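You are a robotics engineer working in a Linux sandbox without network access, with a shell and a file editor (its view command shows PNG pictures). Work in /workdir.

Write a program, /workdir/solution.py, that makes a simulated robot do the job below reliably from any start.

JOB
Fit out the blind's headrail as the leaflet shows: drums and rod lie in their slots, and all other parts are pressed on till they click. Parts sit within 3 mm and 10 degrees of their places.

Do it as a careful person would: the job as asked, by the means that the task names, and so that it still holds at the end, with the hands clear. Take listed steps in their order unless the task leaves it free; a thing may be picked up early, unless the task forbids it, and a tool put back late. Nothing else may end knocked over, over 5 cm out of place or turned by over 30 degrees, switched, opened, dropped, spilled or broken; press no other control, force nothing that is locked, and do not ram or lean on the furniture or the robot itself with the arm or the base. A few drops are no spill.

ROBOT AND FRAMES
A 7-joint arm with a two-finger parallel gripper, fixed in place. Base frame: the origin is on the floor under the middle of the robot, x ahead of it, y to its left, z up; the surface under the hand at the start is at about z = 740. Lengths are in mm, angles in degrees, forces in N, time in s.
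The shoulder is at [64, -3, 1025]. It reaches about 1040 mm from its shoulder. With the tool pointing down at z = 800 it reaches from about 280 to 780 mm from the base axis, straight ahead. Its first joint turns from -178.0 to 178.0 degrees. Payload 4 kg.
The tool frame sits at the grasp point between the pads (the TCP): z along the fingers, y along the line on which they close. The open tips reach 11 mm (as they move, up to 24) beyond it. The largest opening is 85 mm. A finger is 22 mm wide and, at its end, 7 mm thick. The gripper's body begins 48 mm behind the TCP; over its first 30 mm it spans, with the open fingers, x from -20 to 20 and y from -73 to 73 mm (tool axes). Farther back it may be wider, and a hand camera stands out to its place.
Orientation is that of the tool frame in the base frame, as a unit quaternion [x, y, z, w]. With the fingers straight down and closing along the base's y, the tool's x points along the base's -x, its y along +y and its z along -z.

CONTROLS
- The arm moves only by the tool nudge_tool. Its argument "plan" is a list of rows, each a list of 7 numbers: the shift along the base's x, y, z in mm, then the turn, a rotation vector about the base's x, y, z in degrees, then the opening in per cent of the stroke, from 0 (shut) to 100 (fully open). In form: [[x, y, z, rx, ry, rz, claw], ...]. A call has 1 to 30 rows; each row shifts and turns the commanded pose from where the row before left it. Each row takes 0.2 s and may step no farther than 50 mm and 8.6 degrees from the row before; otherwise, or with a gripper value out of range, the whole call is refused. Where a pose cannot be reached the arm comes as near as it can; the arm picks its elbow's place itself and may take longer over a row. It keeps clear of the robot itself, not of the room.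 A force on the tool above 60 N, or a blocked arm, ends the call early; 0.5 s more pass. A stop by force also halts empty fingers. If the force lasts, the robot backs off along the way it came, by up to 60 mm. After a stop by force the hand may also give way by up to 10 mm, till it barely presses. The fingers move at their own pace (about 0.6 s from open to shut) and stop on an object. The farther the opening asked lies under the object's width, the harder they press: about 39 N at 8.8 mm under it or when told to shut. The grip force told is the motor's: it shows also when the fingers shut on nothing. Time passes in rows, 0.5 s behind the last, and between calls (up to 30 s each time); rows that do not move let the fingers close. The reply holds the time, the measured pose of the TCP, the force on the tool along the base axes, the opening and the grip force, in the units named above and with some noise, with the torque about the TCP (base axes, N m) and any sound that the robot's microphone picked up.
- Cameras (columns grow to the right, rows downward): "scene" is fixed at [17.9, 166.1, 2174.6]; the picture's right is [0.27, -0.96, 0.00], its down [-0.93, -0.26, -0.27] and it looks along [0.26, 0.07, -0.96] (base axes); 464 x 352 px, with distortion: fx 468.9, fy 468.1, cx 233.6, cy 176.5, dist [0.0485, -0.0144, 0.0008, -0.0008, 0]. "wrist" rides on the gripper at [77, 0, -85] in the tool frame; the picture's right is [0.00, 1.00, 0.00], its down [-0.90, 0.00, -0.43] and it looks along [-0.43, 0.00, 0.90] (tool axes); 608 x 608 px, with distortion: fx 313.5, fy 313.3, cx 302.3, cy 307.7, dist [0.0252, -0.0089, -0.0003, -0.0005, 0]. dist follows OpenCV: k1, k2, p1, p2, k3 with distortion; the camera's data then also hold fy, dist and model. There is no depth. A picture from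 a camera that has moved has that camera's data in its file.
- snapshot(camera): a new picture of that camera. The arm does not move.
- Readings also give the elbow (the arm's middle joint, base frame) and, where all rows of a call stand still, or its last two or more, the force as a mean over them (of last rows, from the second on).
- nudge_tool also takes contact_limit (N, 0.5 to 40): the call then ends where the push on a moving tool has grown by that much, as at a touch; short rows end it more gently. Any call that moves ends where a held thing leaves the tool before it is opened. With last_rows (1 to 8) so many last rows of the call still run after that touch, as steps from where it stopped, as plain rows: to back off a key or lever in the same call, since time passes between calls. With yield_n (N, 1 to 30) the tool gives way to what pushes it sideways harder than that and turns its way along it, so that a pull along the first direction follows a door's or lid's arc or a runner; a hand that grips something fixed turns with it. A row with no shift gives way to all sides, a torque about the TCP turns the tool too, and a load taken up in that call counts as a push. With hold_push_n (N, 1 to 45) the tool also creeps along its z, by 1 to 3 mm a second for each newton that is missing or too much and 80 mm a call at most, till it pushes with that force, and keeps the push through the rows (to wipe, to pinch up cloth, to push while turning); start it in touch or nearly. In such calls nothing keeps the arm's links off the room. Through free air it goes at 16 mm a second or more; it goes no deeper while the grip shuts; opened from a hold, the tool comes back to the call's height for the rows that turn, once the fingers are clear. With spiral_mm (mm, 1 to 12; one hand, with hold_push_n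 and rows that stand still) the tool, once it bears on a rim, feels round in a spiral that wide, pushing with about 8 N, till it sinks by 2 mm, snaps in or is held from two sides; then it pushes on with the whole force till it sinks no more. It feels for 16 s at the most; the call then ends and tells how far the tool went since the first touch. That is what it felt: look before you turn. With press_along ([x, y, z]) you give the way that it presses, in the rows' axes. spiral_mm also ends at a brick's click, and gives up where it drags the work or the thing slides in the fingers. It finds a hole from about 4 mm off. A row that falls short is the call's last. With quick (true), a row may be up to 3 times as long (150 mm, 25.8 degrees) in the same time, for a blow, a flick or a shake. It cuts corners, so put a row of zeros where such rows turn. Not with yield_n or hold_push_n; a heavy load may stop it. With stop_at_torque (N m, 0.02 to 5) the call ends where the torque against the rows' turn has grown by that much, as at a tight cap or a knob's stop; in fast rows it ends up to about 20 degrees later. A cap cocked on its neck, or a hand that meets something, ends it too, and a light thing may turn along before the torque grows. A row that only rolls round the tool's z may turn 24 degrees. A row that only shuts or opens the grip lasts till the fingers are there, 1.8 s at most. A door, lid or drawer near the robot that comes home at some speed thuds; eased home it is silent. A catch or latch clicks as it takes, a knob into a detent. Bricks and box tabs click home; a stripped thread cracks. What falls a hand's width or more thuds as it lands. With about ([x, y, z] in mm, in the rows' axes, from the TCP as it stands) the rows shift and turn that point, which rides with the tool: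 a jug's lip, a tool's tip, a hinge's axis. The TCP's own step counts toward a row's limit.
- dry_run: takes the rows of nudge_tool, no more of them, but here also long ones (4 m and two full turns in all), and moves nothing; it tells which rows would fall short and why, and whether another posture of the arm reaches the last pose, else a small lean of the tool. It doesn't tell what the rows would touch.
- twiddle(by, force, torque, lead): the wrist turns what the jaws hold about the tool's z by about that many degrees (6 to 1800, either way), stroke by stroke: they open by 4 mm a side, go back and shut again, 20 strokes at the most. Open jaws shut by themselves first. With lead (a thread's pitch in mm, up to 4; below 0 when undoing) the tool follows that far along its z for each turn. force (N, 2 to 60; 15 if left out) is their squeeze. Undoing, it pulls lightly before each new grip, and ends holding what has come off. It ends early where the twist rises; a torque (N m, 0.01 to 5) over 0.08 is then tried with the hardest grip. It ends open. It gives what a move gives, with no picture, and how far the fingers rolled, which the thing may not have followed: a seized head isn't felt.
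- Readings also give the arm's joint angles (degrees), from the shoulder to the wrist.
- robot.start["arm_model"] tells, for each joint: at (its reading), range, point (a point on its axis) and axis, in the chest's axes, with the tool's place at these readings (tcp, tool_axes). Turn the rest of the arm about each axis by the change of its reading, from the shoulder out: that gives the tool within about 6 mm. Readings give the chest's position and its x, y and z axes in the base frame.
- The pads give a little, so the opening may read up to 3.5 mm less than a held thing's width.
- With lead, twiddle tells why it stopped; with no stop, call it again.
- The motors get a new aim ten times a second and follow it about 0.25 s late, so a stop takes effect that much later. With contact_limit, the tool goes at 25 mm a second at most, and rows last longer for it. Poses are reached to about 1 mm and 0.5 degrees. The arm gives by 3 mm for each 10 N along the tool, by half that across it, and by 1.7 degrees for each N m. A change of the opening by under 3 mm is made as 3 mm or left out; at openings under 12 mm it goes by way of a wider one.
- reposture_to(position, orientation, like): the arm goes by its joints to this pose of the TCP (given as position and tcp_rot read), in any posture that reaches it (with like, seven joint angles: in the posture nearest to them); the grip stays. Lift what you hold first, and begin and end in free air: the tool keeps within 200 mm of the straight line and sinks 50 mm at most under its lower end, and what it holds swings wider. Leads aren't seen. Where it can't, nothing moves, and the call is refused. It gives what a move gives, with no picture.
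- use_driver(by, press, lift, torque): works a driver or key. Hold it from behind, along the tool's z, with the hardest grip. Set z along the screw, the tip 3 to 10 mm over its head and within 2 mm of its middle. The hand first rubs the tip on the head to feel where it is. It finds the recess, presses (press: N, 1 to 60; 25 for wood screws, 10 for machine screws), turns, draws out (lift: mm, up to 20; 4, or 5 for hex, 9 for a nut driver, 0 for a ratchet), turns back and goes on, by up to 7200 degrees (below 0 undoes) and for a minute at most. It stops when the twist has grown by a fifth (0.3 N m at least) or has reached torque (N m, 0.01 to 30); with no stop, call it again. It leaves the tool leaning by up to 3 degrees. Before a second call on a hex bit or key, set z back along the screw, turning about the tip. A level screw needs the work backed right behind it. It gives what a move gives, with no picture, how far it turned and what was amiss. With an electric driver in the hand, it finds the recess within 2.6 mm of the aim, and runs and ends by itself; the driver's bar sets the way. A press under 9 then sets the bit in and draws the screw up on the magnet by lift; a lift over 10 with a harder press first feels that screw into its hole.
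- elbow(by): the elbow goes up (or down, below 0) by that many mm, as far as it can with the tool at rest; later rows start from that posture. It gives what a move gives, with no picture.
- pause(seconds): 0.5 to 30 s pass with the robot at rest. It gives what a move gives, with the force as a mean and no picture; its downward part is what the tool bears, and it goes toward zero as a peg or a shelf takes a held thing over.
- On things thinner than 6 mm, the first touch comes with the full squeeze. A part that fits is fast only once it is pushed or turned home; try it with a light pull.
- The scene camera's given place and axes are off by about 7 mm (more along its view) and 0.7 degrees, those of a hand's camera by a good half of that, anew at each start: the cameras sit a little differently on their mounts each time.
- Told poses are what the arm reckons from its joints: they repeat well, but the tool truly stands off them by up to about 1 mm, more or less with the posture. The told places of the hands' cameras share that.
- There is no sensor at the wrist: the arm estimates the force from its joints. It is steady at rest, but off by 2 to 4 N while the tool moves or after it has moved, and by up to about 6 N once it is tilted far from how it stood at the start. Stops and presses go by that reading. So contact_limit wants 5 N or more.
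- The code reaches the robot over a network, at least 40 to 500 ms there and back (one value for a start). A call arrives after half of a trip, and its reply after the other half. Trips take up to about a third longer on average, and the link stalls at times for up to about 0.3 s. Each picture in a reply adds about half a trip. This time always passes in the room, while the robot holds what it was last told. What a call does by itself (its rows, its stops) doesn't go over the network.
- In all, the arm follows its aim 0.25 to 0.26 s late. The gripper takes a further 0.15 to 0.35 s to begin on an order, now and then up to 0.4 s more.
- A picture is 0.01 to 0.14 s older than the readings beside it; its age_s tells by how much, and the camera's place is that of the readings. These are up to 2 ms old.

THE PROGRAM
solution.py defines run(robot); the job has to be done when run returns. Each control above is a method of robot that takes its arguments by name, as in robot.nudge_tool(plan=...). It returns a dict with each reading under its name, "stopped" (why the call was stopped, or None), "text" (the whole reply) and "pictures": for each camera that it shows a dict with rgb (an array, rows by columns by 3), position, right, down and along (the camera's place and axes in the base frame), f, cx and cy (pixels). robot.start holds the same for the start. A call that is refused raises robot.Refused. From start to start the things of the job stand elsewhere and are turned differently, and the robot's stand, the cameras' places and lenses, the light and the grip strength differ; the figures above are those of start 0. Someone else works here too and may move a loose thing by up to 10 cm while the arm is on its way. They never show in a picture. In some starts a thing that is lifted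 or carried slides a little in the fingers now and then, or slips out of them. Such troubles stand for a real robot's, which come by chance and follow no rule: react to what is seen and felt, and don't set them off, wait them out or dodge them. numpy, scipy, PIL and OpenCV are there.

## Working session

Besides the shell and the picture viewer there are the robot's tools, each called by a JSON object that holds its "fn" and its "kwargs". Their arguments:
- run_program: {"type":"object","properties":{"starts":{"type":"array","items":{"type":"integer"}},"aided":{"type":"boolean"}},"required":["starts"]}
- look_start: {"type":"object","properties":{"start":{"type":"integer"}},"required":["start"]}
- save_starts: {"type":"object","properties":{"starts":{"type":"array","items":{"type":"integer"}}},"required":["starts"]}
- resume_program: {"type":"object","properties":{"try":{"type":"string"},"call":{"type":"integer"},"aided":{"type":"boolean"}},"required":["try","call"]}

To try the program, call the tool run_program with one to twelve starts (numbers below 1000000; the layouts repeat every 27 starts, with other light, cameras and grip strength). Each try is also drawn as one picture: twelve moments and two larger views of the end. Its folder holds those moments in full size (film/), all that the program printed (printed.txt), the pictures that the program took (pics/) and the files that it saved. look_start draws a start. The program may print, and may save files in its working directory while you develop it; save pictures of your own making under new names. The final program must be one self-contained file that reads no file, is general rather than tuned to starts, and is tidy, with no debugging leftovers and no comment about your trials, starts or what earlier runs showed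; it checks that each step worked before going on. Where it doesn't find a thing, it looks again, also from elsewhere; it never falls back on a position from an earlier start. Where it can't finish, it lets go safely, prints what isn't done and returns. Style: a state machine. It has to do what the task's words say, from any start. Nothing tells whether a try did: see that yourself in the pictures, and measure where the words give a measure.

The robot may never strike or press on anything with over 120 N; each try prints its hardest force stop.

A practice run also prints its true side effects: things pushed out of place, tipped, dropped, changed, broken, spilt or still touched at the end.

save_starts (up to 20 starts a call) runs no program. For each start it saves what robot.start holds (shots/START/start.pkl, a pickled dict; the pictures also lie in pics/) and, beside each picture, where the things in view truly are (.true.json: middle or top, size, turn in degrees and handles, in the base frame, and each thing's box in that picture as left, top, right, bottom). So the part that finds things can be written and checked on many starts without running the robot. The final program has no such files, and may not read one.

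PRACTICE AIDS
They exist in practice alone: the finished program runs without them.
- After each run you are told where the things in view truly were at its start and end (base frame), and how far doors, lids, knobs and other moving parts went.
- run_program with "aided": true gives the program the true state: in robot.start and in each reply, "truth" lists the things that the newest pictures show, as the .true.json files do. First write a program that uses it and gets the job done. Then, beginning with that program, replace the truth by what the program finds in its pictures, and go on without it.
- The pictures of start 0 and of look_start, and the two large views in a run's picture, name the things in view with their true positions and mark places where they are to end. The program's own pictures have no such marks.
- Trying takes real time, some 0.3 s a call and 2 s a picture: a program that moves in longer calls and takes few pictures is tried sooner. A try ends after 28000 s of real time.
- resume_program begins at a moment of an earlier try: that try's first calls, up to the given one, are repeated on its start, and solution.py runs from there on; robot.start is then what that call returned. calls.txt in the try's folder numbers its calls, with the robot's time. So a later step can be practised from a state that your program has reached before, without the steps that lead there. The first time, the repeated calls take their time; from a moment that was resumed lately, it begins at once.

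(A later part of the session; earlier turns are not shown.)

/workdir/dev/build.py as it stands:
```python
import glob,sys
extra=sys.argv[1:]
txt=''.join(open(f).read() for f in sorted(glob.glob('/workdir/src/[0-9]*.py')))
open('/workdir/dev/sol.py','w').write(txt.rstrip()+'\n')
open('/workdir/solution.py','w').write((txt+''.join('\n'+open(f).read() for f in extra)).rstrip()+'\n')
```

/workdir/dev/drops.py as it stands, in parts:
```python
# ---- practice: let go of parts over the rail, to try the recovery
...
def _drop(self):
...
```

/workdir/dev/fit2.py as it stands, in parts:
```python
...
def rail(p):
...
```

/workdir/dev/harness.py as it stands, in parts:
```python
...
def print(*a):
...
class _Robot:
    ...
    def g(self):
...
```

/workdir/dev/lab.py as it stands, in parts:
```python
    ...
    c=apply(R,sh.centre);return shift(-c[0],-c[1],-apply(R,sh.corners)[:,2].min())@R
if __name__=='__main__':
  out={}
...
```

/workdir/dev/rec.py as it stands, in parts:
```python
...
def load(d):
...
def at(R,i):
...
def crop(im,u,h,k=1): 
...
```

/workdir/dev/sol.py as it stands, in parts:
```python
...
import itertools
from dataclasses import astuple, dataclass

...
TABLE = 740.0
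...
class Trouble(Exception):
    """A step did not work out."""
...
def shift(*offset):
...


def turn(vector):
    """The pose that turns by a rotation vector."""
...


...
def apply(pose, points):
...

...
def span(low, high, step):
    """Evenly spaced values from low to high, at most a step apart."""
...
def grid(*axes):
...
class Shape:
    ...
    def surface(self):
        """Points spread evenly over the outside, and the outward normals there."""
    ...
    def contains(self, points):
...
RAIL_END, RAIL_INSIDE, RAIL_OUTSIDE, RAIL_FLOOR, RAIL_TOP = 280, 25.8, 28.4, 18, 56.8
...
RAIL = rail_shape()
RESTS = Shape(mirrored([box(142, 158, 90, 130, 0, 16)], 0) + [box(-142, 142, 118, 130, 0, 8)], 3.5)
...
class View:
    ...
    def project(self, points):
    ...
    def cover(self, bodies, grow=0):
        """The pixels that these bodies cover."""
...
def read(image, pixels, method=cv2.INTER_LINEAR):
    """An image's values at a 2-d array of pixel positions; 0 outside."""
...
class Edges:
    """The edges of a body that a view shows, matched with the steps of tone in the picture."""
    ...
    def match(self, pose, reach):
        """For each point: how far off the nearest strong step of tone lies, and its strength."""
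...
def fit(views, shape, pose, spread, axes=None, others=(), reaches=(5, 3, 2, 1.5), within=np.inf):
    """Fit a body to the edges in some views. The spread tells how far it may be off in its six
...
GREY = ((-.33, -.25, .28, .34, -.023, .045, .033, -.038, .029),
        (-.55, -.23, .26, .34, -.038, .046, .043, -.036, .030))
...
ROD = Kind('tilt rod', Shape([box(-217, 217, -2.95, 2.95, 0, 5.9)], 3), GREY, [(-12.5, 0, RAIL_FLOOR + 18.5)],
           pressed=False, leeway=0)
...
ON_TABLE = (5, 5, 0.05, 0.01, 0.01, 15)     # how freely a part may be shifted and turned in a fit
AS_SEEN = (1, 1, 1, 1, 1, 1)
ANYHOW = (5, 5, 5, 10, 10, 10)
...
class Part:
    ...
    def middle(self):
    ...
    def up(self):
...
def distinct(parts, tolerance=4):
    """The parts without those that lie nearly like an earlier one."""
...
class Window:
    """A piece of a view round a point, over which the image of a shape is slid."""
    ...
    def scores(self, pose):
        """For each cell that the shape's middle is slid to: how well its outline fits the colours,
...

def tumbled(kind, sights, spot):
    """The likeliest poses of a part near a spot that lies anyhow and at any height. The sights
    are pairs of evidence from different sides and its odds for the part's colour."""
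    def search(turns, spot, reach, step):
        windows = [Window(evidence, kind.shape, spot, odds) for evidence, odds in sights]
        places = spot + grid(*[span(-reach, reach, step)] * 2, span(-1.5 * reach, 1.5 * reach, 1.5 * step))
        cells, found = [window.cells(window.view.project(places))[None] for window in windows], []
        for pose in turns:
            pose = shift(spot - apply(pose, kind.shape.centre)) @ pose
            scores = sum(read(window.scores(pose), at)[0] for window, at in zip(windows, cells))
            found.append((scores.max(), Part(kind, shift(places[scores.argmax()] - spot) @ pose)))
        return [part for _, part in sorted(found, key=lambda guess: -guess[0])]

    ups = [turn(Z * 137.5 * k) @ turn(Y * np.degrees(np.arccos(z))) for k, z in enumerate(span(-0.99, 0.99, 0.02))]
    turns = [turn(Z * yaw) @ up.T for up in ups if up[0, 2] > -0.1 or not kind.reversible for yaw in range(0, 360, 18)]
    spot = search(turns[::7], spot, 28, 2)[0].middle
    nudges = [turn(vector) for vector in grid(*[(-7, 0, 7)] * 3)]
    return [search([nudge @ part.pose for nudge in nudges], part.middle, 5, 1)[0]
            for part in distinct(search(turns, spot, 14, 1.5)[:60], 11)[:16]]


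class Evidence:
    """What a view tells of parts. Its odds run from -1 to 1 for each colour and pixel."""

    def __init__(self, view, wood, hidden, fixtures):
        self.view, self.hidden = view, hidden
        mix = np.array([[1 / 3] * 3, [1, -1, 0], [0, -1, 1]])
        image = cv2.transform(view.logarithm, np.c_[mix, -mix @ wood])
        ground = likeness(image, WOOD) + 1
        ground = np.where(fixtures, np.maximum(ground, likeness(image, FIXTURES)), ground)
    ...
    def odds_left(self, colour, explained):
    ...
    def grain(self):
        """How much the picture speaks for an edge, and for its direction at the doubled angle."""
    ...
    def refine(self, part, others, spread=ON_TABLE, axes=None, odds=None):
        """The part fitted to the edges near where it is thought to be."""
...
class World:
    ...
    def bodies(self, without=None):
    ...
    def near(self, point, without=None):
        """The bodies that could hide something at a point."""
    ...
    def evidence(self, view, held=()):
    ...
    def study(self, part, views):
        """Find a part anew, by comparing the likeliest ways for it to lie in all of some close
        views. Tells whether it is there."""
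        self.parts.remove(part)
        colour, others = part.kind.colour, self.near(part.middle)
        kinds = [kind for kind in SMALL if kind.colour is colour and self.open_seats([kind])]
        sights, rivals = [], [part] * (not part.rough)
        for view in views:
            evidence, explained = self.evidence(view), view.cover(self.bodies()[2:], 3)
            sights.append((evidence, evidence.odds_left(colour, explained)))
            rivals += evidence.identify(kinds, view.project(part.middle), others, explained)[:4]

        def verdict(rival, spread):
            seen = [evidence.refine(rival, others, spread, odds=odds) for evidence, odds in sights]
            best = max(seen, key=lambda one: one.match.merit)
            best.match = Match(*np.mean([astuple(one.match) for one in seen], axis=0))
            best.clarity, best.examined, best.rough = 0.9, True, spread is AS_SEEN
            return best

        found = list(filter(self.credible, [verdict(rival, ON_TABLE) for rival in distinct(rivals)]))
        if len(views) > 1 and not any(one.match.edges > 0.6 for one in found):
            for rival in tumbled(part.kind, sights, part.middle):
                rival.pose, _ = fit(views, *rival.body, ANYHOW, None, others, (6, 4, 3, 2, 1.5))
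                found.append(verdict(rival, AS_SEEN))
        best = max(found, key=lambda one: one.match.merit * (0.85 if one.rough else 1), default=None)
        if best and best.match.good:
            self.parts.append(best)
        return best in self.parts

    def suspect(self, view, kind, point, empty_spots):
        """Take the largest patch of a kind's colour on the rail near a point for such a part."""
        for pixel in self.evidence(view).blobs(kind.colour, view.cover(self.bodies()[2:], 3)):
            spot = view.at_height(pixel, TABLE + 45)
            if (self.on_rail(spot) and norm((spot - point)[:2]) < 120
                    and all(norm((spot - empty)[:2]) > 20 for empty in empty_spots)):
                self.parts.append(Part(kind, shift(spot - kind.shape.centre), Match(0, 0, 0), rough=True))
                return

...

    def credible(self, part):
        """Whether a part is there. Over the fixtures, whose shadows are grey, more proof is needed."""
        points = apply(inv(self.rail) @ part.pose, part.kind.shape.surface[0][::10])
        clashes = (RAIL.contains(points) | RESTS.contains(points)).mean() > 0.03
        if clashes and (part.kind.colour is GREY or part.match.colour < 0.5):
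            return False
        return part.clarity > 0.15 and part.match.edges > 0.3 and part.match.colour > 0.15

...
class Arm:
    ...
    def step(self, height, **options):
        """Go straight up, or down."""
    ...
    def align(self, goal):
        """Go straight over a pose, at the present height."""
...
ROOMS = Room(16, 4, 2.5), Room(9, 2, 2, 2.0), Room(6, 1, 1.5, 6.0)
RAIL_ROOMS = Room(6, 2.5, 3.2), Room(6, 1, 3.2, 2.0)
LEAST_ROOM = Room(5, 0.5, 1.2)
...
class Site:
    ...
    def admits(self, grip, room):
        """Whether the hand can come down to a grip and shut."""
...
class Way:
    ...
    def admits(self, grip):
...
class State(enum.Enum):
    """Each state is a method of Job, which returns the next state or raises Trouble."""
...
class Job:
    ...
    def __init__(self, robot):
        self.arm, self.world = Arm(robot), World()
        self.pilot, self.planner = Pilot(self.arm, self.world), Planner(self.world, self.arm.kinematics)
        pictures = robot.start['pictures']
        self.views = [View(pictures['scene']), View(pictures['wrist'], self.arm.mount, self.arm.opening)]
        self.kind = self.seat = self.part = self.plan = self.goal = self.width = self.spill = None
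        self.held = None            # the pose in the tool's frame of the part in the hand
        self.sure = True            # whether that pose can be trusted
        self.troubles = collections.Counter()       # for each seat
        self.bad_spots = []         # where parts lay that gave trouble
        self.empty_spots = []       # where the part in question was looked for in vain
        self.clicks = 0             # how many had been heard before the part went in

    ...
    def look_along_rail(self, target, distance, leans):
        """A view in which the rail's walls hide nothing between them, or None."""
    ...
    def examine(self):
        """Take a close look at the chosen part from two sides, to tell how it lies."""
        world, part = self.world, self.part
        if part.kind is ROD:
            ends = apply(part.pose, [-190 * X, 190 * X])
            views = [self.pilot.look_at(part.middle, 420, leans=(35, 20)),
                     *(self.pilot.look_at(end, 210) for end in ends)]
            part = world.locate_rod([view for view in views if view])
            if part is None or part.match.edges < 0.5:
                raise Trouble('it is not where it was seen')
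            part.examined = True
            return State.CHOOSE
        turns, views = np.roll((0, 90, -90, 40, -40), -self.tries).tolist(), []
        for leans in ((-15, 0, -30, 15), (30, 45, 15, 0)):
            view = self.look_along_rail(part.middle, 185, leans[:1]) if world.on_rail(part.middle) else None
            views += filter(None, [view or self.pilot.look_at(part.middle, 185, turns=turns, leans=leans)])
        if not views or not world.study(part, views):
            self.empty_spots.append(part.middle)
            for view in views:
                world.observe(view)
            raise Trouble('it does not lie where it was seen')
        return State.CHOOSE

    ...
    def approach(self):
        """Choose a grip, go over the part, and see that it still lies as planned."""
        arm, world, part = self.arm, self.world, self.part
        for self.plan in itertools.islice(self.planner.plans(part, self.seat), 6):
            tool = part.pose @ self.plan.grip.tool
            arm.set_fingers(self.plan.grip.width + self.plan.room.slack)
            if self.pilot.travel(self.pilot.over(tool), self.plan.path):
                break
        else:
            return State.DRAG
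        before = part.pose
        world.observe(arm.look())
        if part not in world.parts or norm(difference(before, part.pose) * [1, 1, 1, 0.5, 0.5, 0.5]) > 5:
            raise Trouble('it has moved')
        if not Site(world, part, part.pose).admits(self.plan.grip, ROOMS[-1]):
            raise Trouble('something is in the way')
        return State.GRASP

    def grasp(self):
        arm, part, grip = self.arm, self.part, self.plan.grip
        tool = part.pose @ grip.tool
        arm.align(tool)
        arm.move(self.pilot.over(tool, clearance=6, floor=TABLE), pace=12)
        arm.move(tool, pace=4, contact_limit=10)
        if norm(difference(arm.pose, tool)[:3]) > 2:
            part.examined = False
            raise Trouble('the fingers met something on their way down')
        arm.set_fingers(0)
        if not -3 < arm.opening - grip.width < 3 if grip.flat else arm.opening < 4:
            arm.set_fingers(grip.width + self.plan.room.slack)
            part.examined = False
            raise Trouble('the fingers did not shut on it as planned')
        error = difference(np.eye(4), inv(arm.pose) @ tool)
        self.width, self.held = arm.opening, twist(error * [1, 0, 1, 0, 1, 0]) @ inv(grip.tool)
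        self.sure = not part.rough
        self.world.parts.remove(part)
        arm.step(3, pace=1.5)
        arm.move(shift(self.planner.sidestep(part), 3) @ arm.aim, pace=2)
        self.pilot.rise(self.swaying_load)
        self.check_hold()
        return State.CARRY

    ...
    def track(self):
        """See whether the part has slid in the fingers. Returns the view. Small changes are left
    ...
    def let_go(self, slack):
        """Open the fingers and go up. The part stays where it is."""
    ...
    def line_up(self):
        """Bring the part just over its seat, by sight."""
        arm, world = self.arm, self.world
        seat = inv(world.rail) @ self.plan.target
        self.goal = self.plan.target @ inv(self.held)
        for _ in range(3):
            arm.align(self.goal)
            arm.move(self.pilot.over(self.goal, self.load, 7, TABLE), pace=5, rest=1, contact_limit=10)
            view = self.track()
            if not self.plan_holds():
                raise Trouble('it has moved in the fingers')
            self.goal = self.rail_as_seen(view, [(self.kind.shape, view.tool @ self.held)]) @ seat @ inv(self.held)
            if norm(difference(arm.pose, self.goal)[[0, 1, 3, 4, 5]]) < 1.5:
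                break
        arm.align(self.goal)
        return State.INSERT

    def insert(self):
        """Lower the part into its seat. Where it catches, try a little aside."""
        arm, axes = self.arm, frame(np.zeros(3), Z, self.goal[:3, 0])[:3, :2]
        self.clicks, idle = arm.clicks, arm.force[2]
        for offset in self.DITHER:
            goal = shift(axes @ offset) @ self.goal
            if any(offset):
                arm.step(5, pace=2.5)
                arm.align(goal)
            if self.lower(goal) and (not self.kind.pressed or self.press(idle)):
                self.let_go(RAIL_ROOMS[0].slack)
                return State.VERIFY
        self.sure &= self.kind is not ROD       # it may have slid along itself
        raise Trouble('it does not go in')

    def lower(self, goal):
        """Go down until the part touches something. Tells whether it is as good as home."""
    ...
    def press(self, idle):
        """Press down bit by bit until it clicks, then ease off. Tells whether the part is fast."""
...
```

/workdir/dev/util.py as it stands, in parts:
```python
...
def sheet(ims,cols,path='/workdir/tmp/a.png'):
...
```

View /workdir/tmp/b.png

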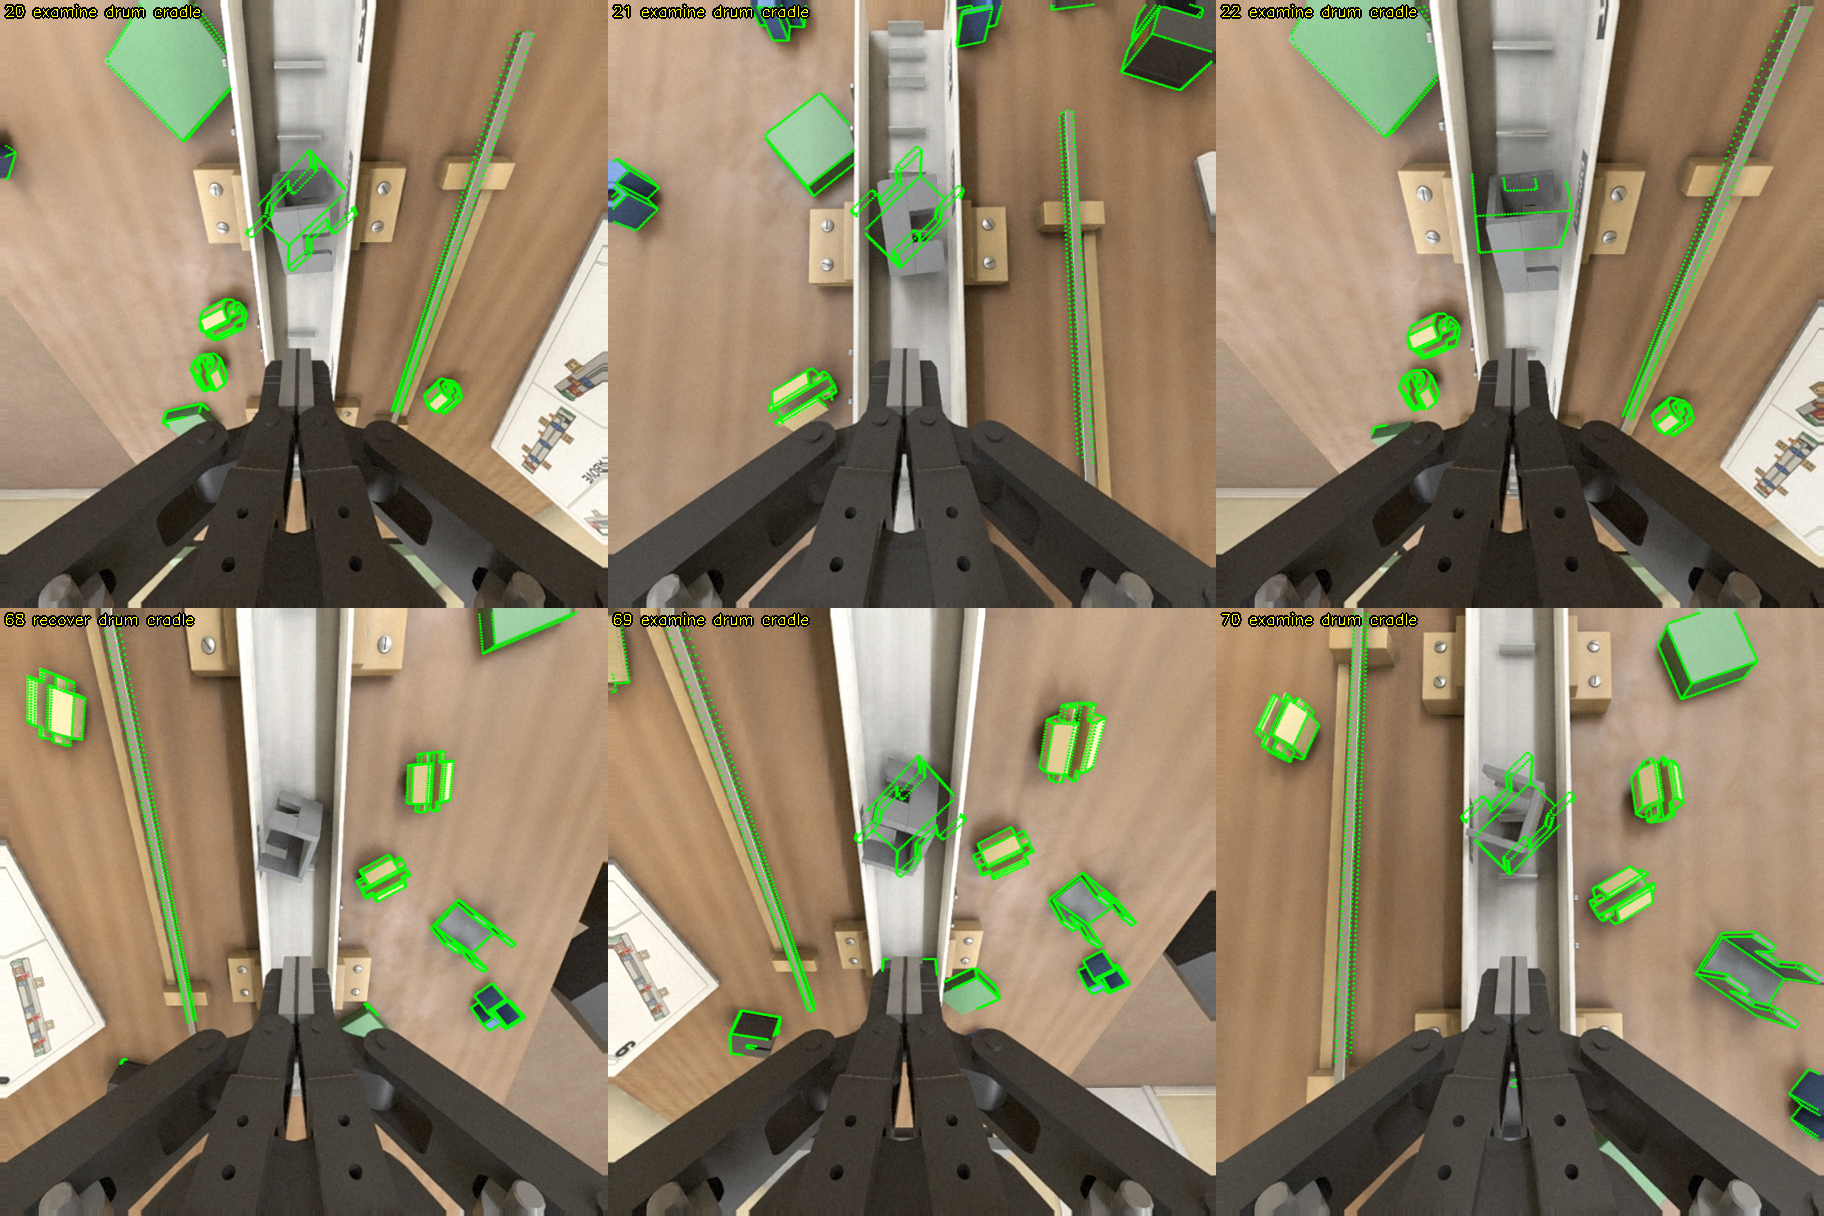

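View /workdir/tmp/a.png

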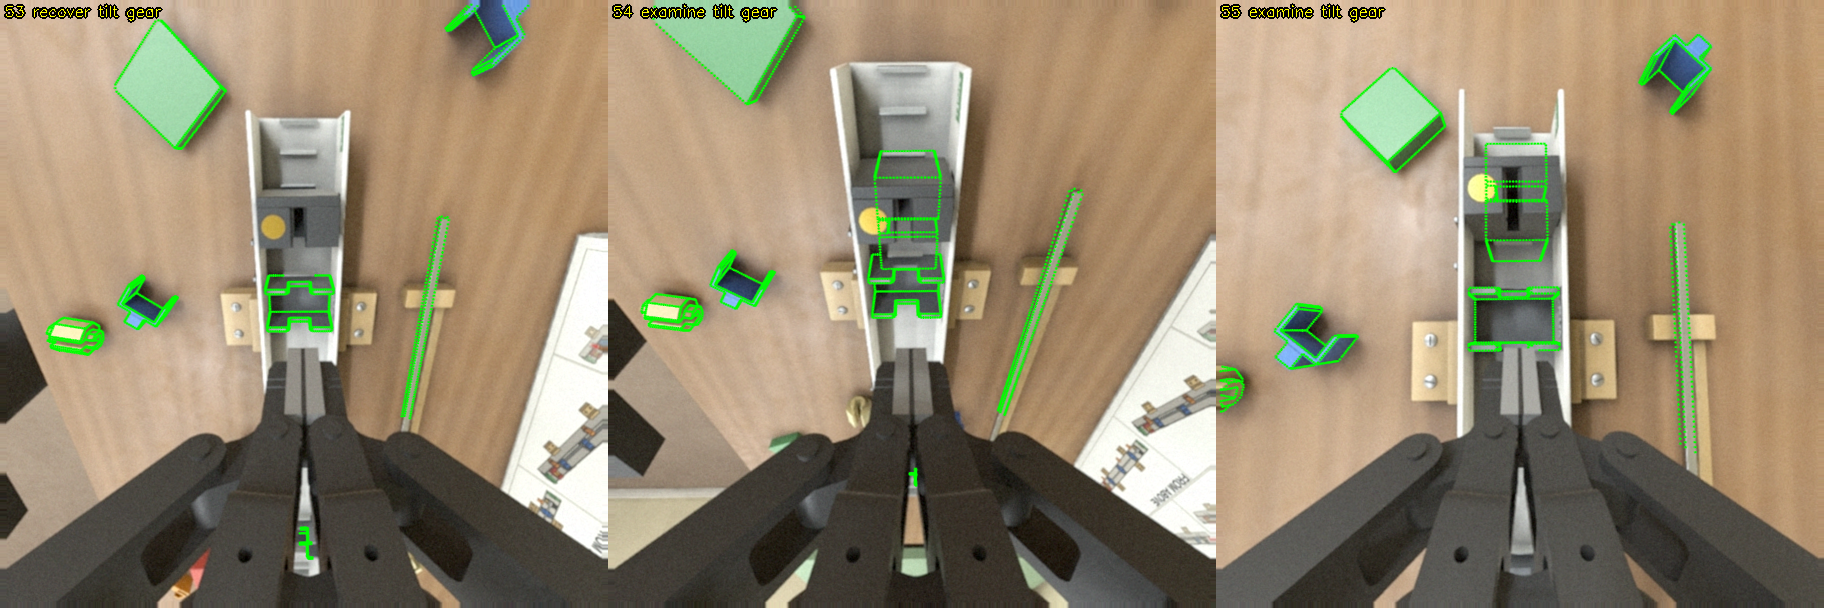

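```bash
cd /workdir/dev; cat > t38.py <<'E'
from rec import *
ims=[]
for run,ps in (('020_start118',(20,21,69,70)),('020_start119',(54,55)),('020_start120',(46,47))):
    R=load(run)
    for i in ps:
        r,v,w=at(R,i);e=w.evidence(v);u=v.project(w.parts[-1].middle)
        ims.append(np.vstack([crop(v.rgb[:,:,::-1],u,110),cv2.cvtColor(crop(((e.odds[GREY]+1)*127).astype(np.uint8),u,110),cv2.COLOR_GRAY2BGR),cv2.cvtColor(crop(((e.grain[...,0]+.2)*600).astype(np.uint8),u,110),cv2.COLOR_GRAY2BGR)]))
sheet(ims,8)
E
python3 t38.py; grep -n "study\|DROP" ../runs/020_start11[89]/log.txt | grep -v "True.*  at" | cut -c1-150
```

```text
../runs/020_start118/log.txt:86:DROP ('drum cradle', (-155, 0, 18)) [-4.5 2.1 0.0]
../runs/020_start118/log.txt:104:  study True drum cradle rough at [-133.5 -1.1 16.3] up [0.5 -0.1 -0.9] was [0.0 0.0 1.0] moved 29.3 edges 0.55 colou
../runs/020_start118/log.txt:122:  study False
../runs/020_start118/log.txt:187:  study True drum cradle rough at [-131.5 2.8 42.1] up [1.0 -0.3 0.0] was [0.0 0.0 1.0] moved 36.0 edges 0.81 colour 
../runs/020_start118/log.txt:317:DROP ('drum cradle', (0, 0, 18)) [9.9 -12.7 -0.0]
../runs/020_start118/log.txt:335:  study False
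../runs/020_start118/log.txt:398:  study False
../runs/020_start118/log.txt:580:  study False
../runs/020_start119/log.txt:102:DROP ('drum cradle', (0, 0, 18)) [0.0 0.0 0.0]
../runs/020_start119/log.txt:120:  study True drum cradle rough at [0.2 -0.6 34.4] up [-0.0 0.0 1.0] was [0.0 0.0 1.0] moved 10.5 edges 0.73 colour 0.
../runs/020_start119/log.txt:343:DROP ('tilt gear', (-222, 0, 18)) [0.0 0.0 0.0]
../runs/020_start119/log.txt:361:  study False
../runs/020_start119/log.txt:428:  study False
../runs/020_start119/log.txt:493:  study False
../runs/020_start119/log.txt:560:  study False
../runs/020_start119/log.txt:982:  study False
../runs/020_start119/log.txt:1049:  study False
../runs/020_start119/log.txt:1112:  study False
```

View /workdir/tmp/a.png

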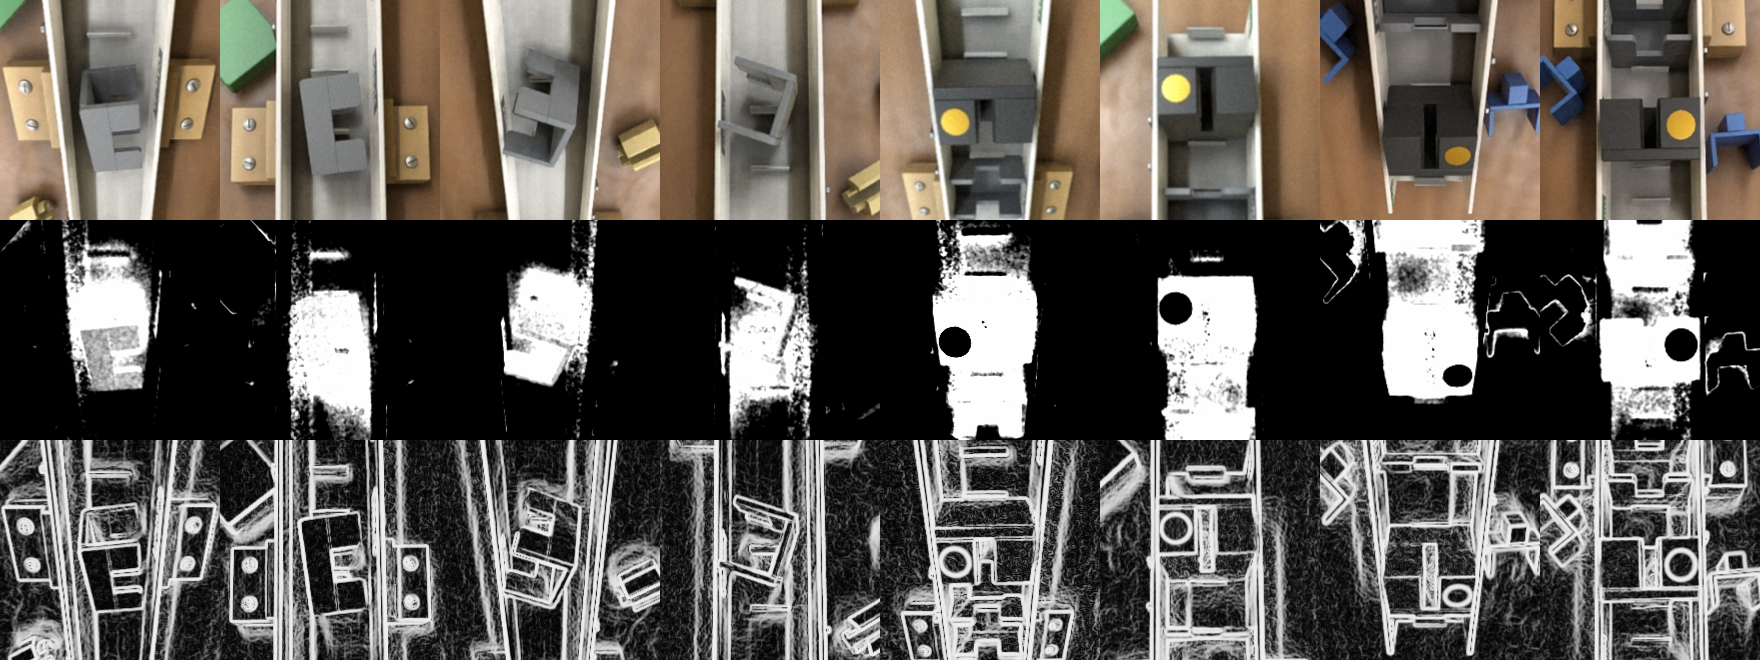

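```bash
cd /workdir/dev; cat > t39.py <<'E'
# tumbled search experiments
from rec import *
CASES=[('020_start118',20),('020_start118',22),('020_start118',50),('020_start118',69),('020_start119',54),('020_start119',21),('020_start120',46),('020_start121',20)]
def setup(run,i):
    R=load(run);r,v,w=at(R,i);v2=at(R,i+1)[1];part=w.parts.pop()
    return w,part,[v,v2]
def mask_known(e,w,v):
    m=np.zeros(v.size[::-1],np.uint8)
    for b in w.bodies()[:1]:
        E=Edges(v,*b)
        P=apply(b[1],E.points);D=E.ways@b[1][:3,:3].T*b[0].step/2
        for a,c in zip(v.project(P-D),v.project(P+D)): cv2.line(m,tuple(a.round().astype(int)),tuple(c.round().astype(int)),1,5)
    e.grain=e.grain*(m==0)[...,None].astype(np.float32)
def search(w,part,views,blur,cw,step,masked,top=24,back=True):
    kind=part.kind;sights=[]
    for v in views:
        e=w.evidence(v)
        if masked: mask_known(e,w,v)
        sights.append((e,e.odds_left(kind.colour,v.cover(w.bodies()[2:],3))))
    def S(turns,spot,reach,st,blur):
        windows=[Window(e,kind.shape,spot,odds*cw) for e,odds in sights]
        for W in windows:
            if blur: W.image=cv2.GaussianBlur(W.image,(0,0),blur)
        places=spot+grid(*[span(-reach,reach,st)]*2,span(-reach,reach,1.5*st))
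        cells=[W.cells(W.view.project(places))[None] for W in windows];found=[]
        for pose in turns:
            pose=shift(spot-apply(pose,kind.shape.centre))@pose
            sc=sum(read(W.scores(pose),c)[0] for W,c in zip(windows,cells))
            low=apply(pose,kind.shape.corners)[:,2].min()-spot[2]
            sc[places[:,2]+low<TABLE+RAIL_FLOOR-4]=-1e9
            found.append((sc.max(),Part(kind,shift(places[sc.argmax()]-spot)@pose)))
        return [p for _,p in sorted(found,key=lambda g:-g[0])]
    n=int(41253/step**2)
    ups=[turn(Z*137.5*k)@turn(Y*np.degrees(np.arccos(z))) for k,z in enumerate(np.linspace(1,-1,n))]
    turns=[w.rail@turn(Z*yaw)@up.T for up in ups if up[0,2]>-.1 or not kind.reversible for yaw in np.arange(0,360,step)]
    spot=np.r_[part.middle[:2],TABLE+48]
    c=distinct(S(turns,spot,24,2,blur)[:150],7)[:top]
    nud=[turn(v) for v in grid(*[(-6,0,6)]*3)]
    c=[S([q@p.pose for q in nud],p.middle,4,1,0)[0] for p in c]
    others=w.near(part.middle);out=[]
    for k,p in enumerate(c):
        p.pose,_=fit(views,*p.body,ANYHOW,None,others,(6,4,3,2,1.5))
        seen=[e.refine(p,others,AS_SEEN,odds=o) for e,o in sights]
        out.append((np.mean([s.match.merit for s in seen]),np.mean([s.match.edges for s in seen]),k,p))
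    return sorted(out,key=lambda o:-o[0])
if __name__=='__main__':
    for run,i in CASES:
        w,part,views=setup(run,i);t=time.time()
        o=search(w,part,views,*eval(sys.argv[1]))
        print(run[-3:],i,'t%.0f'%(time.time()-t),*['| m%.0f e%.2f #%d'%x[:3] for x in o[:4]],apply(inv(w.rail),o[0][3].middle).round(),o[0][3].up.round(1),flush=True)
E
export OMP_NUM_THREADS=1; (python3 t39.py "1.0,0.5,18,1" > ../tmp/o0.txt & python3 t39.py "0,0.5,18,1" > ../tmp/o1.txt; wait); cat ../tmp/o0.txt; echo; cat ../tmp/o1.txt
```

```text
118 20 t21 | m877 e0.73 #0 | m864 e0.87 #4 | m863 e0.87 #6 | m852 e0.87 #3 [-131.    4.   41.] [ 1.  -0.3  0.1]
118 22 t21 | m927 e0.81 #2 | m927 e0.82 #15 | m927 e0.82 #12 | m927 e0.82 #4 [-130.    3.   40.] [ 1.  -0.2  0. ]
118 50 t22 | m698 e0.37 #6 | m657 e0.40 #8 | m602 e0.39 #7 | m539 e0.40 #4 [-127.   -4.   39.] [ 0.9 -0.1 -0.4]
118 69 t21 | m611 e0.84 #1 | m405 e0.36 #8 | m387 e0.42 #22 | m383 e0.35 #18 [10.  5. 47.] [ 0.3 -1.  -0. ]
119 54 t32 | m849 e0.65 #11 | m848 e0.65 #0 | m688 e0.64 #3 | m616 e0.47 #4 [-222.   -1.   42.] [ 0. -0.  1.]
119 21 t22 | m770 e0.73 #0 | m770 e0.73 #5 | m770 e0.73 #9 | m769 e0.73 #1 [ 0. -0. 34.] [0. 0. 1.]
120 46 t33 | m1147 e0.81 #7 | m1080 e0.77 #11 | m886 e0.56 #5 | m755 e0.77 #20 [-224.    0.   43.] [ 0.2 -0.   1. ]
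121 20 t23 | m643 e0.74 #3 | m643 e0.74 #16 | m642 e0.74 #0 | m637 e0.71 #21 [-152.   -3.   48.] [ 0.3 -0.9 -0. ]

118 20 t21 | m877 e0.73 #1 | m864 e0.87 #0 | m863 e0.87 #6 | m852 e0.87 #2 [-131.    4.   41.] [ 1.  -0.3  0.1]
118 22 t21 | m927 e0.81 #2 | m927 e0.82 #13 | m927 e0.82 #10 | m927 e0.82 #5 [-130.    3.   40.] [ 1.  -0.2  0. ]
118 50 t22 | m698 e0.37 #3 | m657 e0.40 #7 | m602 e0.39 #10 | m539 e0.40 #5 [-127.   -4.   39.] [ 0.9 -0.1 -0.4]
118 69 t21 | m611 e0.84 #1 | m405 e0.36 #7 | m387 e0.42 #16 | m383 e0.35 #12 [10.  5. 47.] [ 0.3 -1.  -0. ]
119 54 t33 | m849 e0.65 #8 | m848 e0.65 #0 | m688 e0.64 #1 | m595 e0.41 #3 [-222.   -1.   42.] [ 0. -0.  1.]
119 21 t22 | m770 e0.73 #7 | m770 e0.73 #8 | m769 e0.73 #1 | m769 e0.73 #13 [ 0. -0. 34.] [0. 0. 1.]
120 46 t34 | m1147 e0.81 #3 | m1080 e0.77 #16 | m886 e0.56 #19 | m809 e0.50 #18 [-224.    0.   43.] [ 0.2 -0.   1. ]
121 20 t23 | m643 e0.74 #1 | m643 e0.74 #14 | m642 e0.74 #0 | m637 e0.71 #18 [-152.   -3.   48.] [ 0.3 -0.9 -0. ]
```

```bash
cd /workdir/dev; sed -i 's/S(turns,spot,24,2,blur)/S(turns,spot,34,2,blur)/' t39.py; export OMP_NUM_THREADS=1; (python3 t39.py "0,0.5,18,0" > ../tmp/o0.txt & python3 t39.py "0,0.5,18,1" > ../tmp/o1.txt; wait); cat ../tmp/o0.txt; echo; cat ../tmp/o1.txt
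```

```text
118 20 t23 | m872 e0.55 #8 | m868 e0.87 #0 | m868 e0.49 #18 | m863 e0.87 #16 [-130.   -1.   43.] [ 0.9 -0.3 -0.2]
118 22 t21 | m927 e0.82 #3 | m926 e0.82 #0 | m926 e0.82 #8 | m926 e0.82 #7 [-131.    3.   42.] [ 1.  -0.3  0. ]
118 50 t23 | m848 e0.81 #23 | m847 e0.81 #1 | m825 e0.78 #0 | m720 e0.42 #2 [-131.    3.   42.] [ 1.  -0.3  0. ]
118 69 t23 | m611 e0.84 #1 | m430 e0.36 #20 | m408 e0.37 #10 | m391 e0.43 #22 [10.  5. 47.] [ 0.3 -1.  -0. ]
119 54 t38 | m848 e0.65 #5 | m847 e0.65 #0 | m688 e0.64 #1 | m605 e0.44 #11 [-222.   -1.   42.] [ 0. -0.  1.]
119 21 t22 | m770 e0.73 #6 | m769 e0.73 #0 | m769 e0.73 #22 | m769 e0.73 #10 [ 0. -0. 34.] [0. 0. 1.]
120 46 t37 | m1147 e0.81 #1 | m1080 e0.77 #4 | m768 e0.78 #5 | m755 e0.77 #6 [-224.    0.   43.] [ 0.2 -0.   1. ]
121 20 t25 | m643 e0.74 #0 | m643 e0.74 #1 | m643 e0.74 #6 | m643 e0.74 #2 [-152.   -3.   48.] [ 0.3 -0.9 -0. ]

118 20 t23 | m868 e0.87 #0 | m868 e0.87 #21 | m864 e0.87 #6 | m851 e0.53 #16 [-131.    3.   41.] [ 1.  -0.3  0. ]
118 22 t22 | m927 e0.82 #2 | m927 e0.82 #11 | m927 e0.82 #1 | m926 e0.82 #5 [-131.    3.   42.] [ 1.  -0.3  0. ]
118 50 t23 | m848 e0.81 #8 | m847 e0.81 #18 | m847 e0.81 #23 | m847 e0.81 #0 [-131.    3.   42.] [ 1.  -0.3  0. ]
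118 69 t23 | m611 e0.84 #1 | m407 e0.37 #4 | m384 e0.35 #5 | m382 e0.31 #21 [10.  5. 47.] [ 0.3 -1.  -0. ]
119 54 t38 | m848 e0.65 #8 | m847 e0.65 #0 | m688 e0.64 #1 | m614 e0.47 #3 [-222.   -1.   42.] [ 0. -0.  1.]
119 21 t21 | m770 e0.73 #4 | m770 e0.73 #7 | m769 e0.73 #2 | m769 e0.73 #0 [ 0. -0. 34.] [0. 0. 1.]
120 46 t36 | m1147 e0.81 #0 | m1080 e0.77 #22 | m807 e0.50 #21 | m768 e0.78 #18 [-224.    0.   43.] [ 0.2 -0.   1. ]
121 20 t25 | m643 e0.74 #2 | m643 e0.74 #0 | m643 e0.74 #4 | m423 e0.49 #23 [-152.   -3.   48.] [ 0.3 -0.9 -0. ]
```

```bash
cd /workdir; cat > dev/ed.py <<'E'
def sub(f,a,b):
    s=open(f).read(); assert s.count(a)==1,(f,a,s.count(a)); open(f,'w').write(s.replace(a,b))
def between(f,a,b,new):
    s=open(f).read(); assert s.count(a)==1,(f,a,s.count(a)); i=s.index(a); j=s.index(b,i); open(f,'w').write(s[:i]+new+s[j:])
H,SH,V,SC,P,HE,W,A,T,L,J=['/workdir/src/%s.py'%n for n in '00_head 10_shapes 20_view 30_scene 40_parts 45_heights 47_world 50_arm 55_pilot 60_planner 70_job'.split()]
E
cd dev; python3 - <<'E'
from ed import *
between(P,"def tumbled(kind","class Evidence:",'''def tumbled(kind, sights, spot, rail):
    """The likeliest poses of a part near a spot that lies anyhow, on the table or in the rail. The
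    sights are pairs of evidence from different sides and its odds for the part's colour."""
    def search(turns, spot, reach, step):
        windows = [Window(evidence, kind.shape, spot, 0.5 * odds) for evidence, odds in sights]
        places = spot + grid(*[span(-reach, reach, step)] * 2, span(-reach, reach, 1.5 * step))
        inside = (abs(apply(inv(rail), places)[:, :2]) < (RAIL_END, RAIL_INSIDE)).all(1)
        heights = places[:, 2] - TABLE - RAIL_FLOOR * inside
        cells, found = [window.cells(window.view.project(places))[None] for window in windows], []
        for pose in turns:
            pose = shift(spot - apply(pose, kind.shape.centre)) @ pose
            scores = sum(read(window.scores(pose), at)[0] for window, at in zip(windows, cells))
            scores[heights < spot[2] - apply(pose, kind.shape.corners)[:, 2].min() - 4] = -np.inf
            found.append((scores.max(), Part(kind, shift(places[scores.argmax()] - spot) @ pose)))
        return [part for _, part in sorted(found, key=lambda guess: -guess[0])]

    ups = [turn(Z * 137.5 * k) @ turn(Y * np.degrees(np.arccos(z))) for k, z in enumerate(span(-1, 1, 0.016))]
    turns = [rail @ turn(Z * yaw) @ up.T for up in ups for yaw in range(0, 360, 18)
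             if up[0, 2] > -0.1 or not kind.reversible]
    nudges = [turn(vector) for vector in grid(*[(-6, 0, 6)] * 3)]
    return [search([nudge @ part.pose for nudge in nudges], part.middle, 4, 1)[0]
            for part in distinct(search(turns, np.r_[spot[:2], TABLE + 46], 34, 2)[:150], 7)[:24]]


''')
between(W,"        found = list(filter(self.credible","    def suspect",'''        found = [verdict(rival, ON_TABLE) for rival in distinct(rivals) if self.clash(rival) < 0.03]
        if len(views) > 1 and not any(one.match.edges > 0.6 and one.match.good for one in found):
            for rival in tumbled(part.kind, sights, part.middle, self.rail):
                rival.pose, _ = fit(views, *rival.body, ANYHOW, None, others, (6, 4, 3, 2, 1.5))
                found += [verdict(rival, AS_SEEN)] if self.clash(rival) < 0.1 else []
        found = [one for one in found if one.match.good and one.match.edges > 0.55 * one.rough]
        if found:
            self.parts.append(max(found, key=lambda one: one.match.merit * (one.match.edges - 0.1 * one.rough)))
        return bool(found)

''')
between(W,"    def credible(self","            return False",'''    def clash(self, part):
        """The share of a part's surface that would lie within the fixtures."""
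        points = apply(inv(self.rail) @ part.pose, part.kind.shape.surface[0][::10])
        return (RAIL.contains(points) | RESTS.contains(points)).mean()

    def credible(self, part):
        """Whether a part is there. Over the fixtures, whose shadows are grey, more proof is needed."""
        if self.clash(part) > 0.03 and (part.kind.colour is GREY or part.match.colour < 0.5):
''')
sub(W,"and all(norm((spot - empty)[:2]) > 20 for empty in empty_spots)):","and sum(norm((spot - empty)[:2]) < 20 for empty in empty_spots) < 2):")
sub(J,"""        for leans in ((-15, 0, -30, 15), (30, 45, 15, 0)):
            view = self.look_along_rail(part.middle, 185, leans[:1]) if""","""        for leans in ((-15, 0, -30, 15), (30, 45, 15, 0)):
            view = self.look_along_rail(part.middle, 185, leans[self.tries % 2:][:1]) if""")
sub(J,"admits(self.plan.grip, ROOMS[-1]):","admits(self.plan.grip, replace(LEAST_ROOM, slack=self.plan.room.slack)):")
sub(H,"import astuple, dataclass","import astuple, dataclass, replace")
between(J,"        self.clicks, idle = arm.clicks","        self.sure &= self.kind is not ROD",'''        self.clicks, idle, held = arm.clicks, arm.force[2], self.held
        for offset in itertools.islice(self.offsets, len(self.DITHER)):
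            goal = shift(axes @ offset) @ self.goal
            arm.align(goal)
            if self.lower(goal) and (not self.kind.pressed or self.press(idle)):
                self.let_go(RAIL_ROOMS[0].slack)
                return State.VERIFY
            arm.step(5, pace=2.5)
            self.track()
            if self.held is not held:
                raise Trouble('it has moved in the fingers')
''')
sub(J,"""                break
        arm.align(self.goal)
        return State.INSERT""","""                break
        return State.INSERT""")
sub(J,"        self.sure = not part.rough\n","        self.sure, self.offsets = not part.rough, itertools.cycle(self.DITHER)\n")
sub(J,"self.width = self.spill = None","self.width = self.spill = self.offsets = None")
E
cd ..; python3 dev/build.py dev/harness.py dev/drops.py; cd dev; cat > t40.py <<'E'
from t39 import *
for run,i in CASES[int(sys.argv[1])::2]:
    w,part,views=setup(run,i);w.parts.append(part);part.rough=True;t=time.time();ok=w.study(part,views);p=w.parts[-1]
    print(run,i,ok,'t%.0f'%(time.time()-t),p.kind.name,p.rough,apply(inv(w.rail),p.middle).round(),p.up.round(1),p.match,flush=True)
E
export OMP_NUM_THREADS=1; (python3 t40.py 0 > ../tmp/o0.txt & python3 t40.py 1 > ../tmp/o1.txt; wait); cat ../tmp/o0.txt ../tmp/o1.txt | cut -c1-220
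```

```text
020_start118 20 True t28 drum cradle True [-131.    3.   42.] [ 1.  -0.3  0. ] Match(merit=np.float64(864.132454977377), edges=np.float64(0.8682173541918847), colour=np.float64(0.830046296151369), shading=np.float64(1.40
020_start118 50 True t29 drum cradle True [-132.    3.   42.] [ 1.  -0.3  0. ] Match(merit=np.float64(847.211475632914), edges=np.float64(0.8127181153004063), colour=np.float64(0.725673367471994), shading=np.float64(1.31
020_start119 54 True t41 tilt gear True [-222.   -0.   41.] [0. 0. 1.] Match(merit=np.float64(848.6270928568133), edges=np.float64(0.6502645606259569), colour=np.float64(0.7623677940106222), shading=np.float64(0.86079684
020_start120 46 True t43 tilt gear True [-224.    0.   44.] [ 0.2 -0.   1. ] Match(merit=np.float64(1146.9431199775595), edges=np.float64(0.808492461073739), colour=np.float64(0.7763485528910772), shading=np.float64(1.41
020_start118 22 True t28 drum cradle True [-131.    3.   42.] [ 1.  -0.3  0. ] Match(merit=np.float64(928.2386822679368), edges=np.float64(0.8160480460110764), colour=np.float64(0.81088285797497), shading=np.float64(1.47
020_start118 69 True t29 drum cradle True [10.  5. 47.] [ 0.3 -1.   0. ] Match(merit=np.float64(610.7002680846563), edges=np.float64(0.8432333218720895), colour=np.float64(0.7814777429561239), shading=np.float64(0.793443
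020_start119 21 True t28 drum cradle True [ 1. -0. 34.] [-0.  0.  1.] Match(merit=np.float64(770.2171682530766), edges=np.float64(0.7325588302513086), colour=np.float64(0.9826536965223382), shading=np.float64(0.292080971
020_start121 20 True t29 drum cradle True [-152.   -3.   47.] [ 0.3 -1.  -0. ] Match(merit=np.float64(643.3827550056765), edges=np.float64(0.7413896591656552), colour=np.float64(0.7525273629449067), shading=np.float64(1.
```

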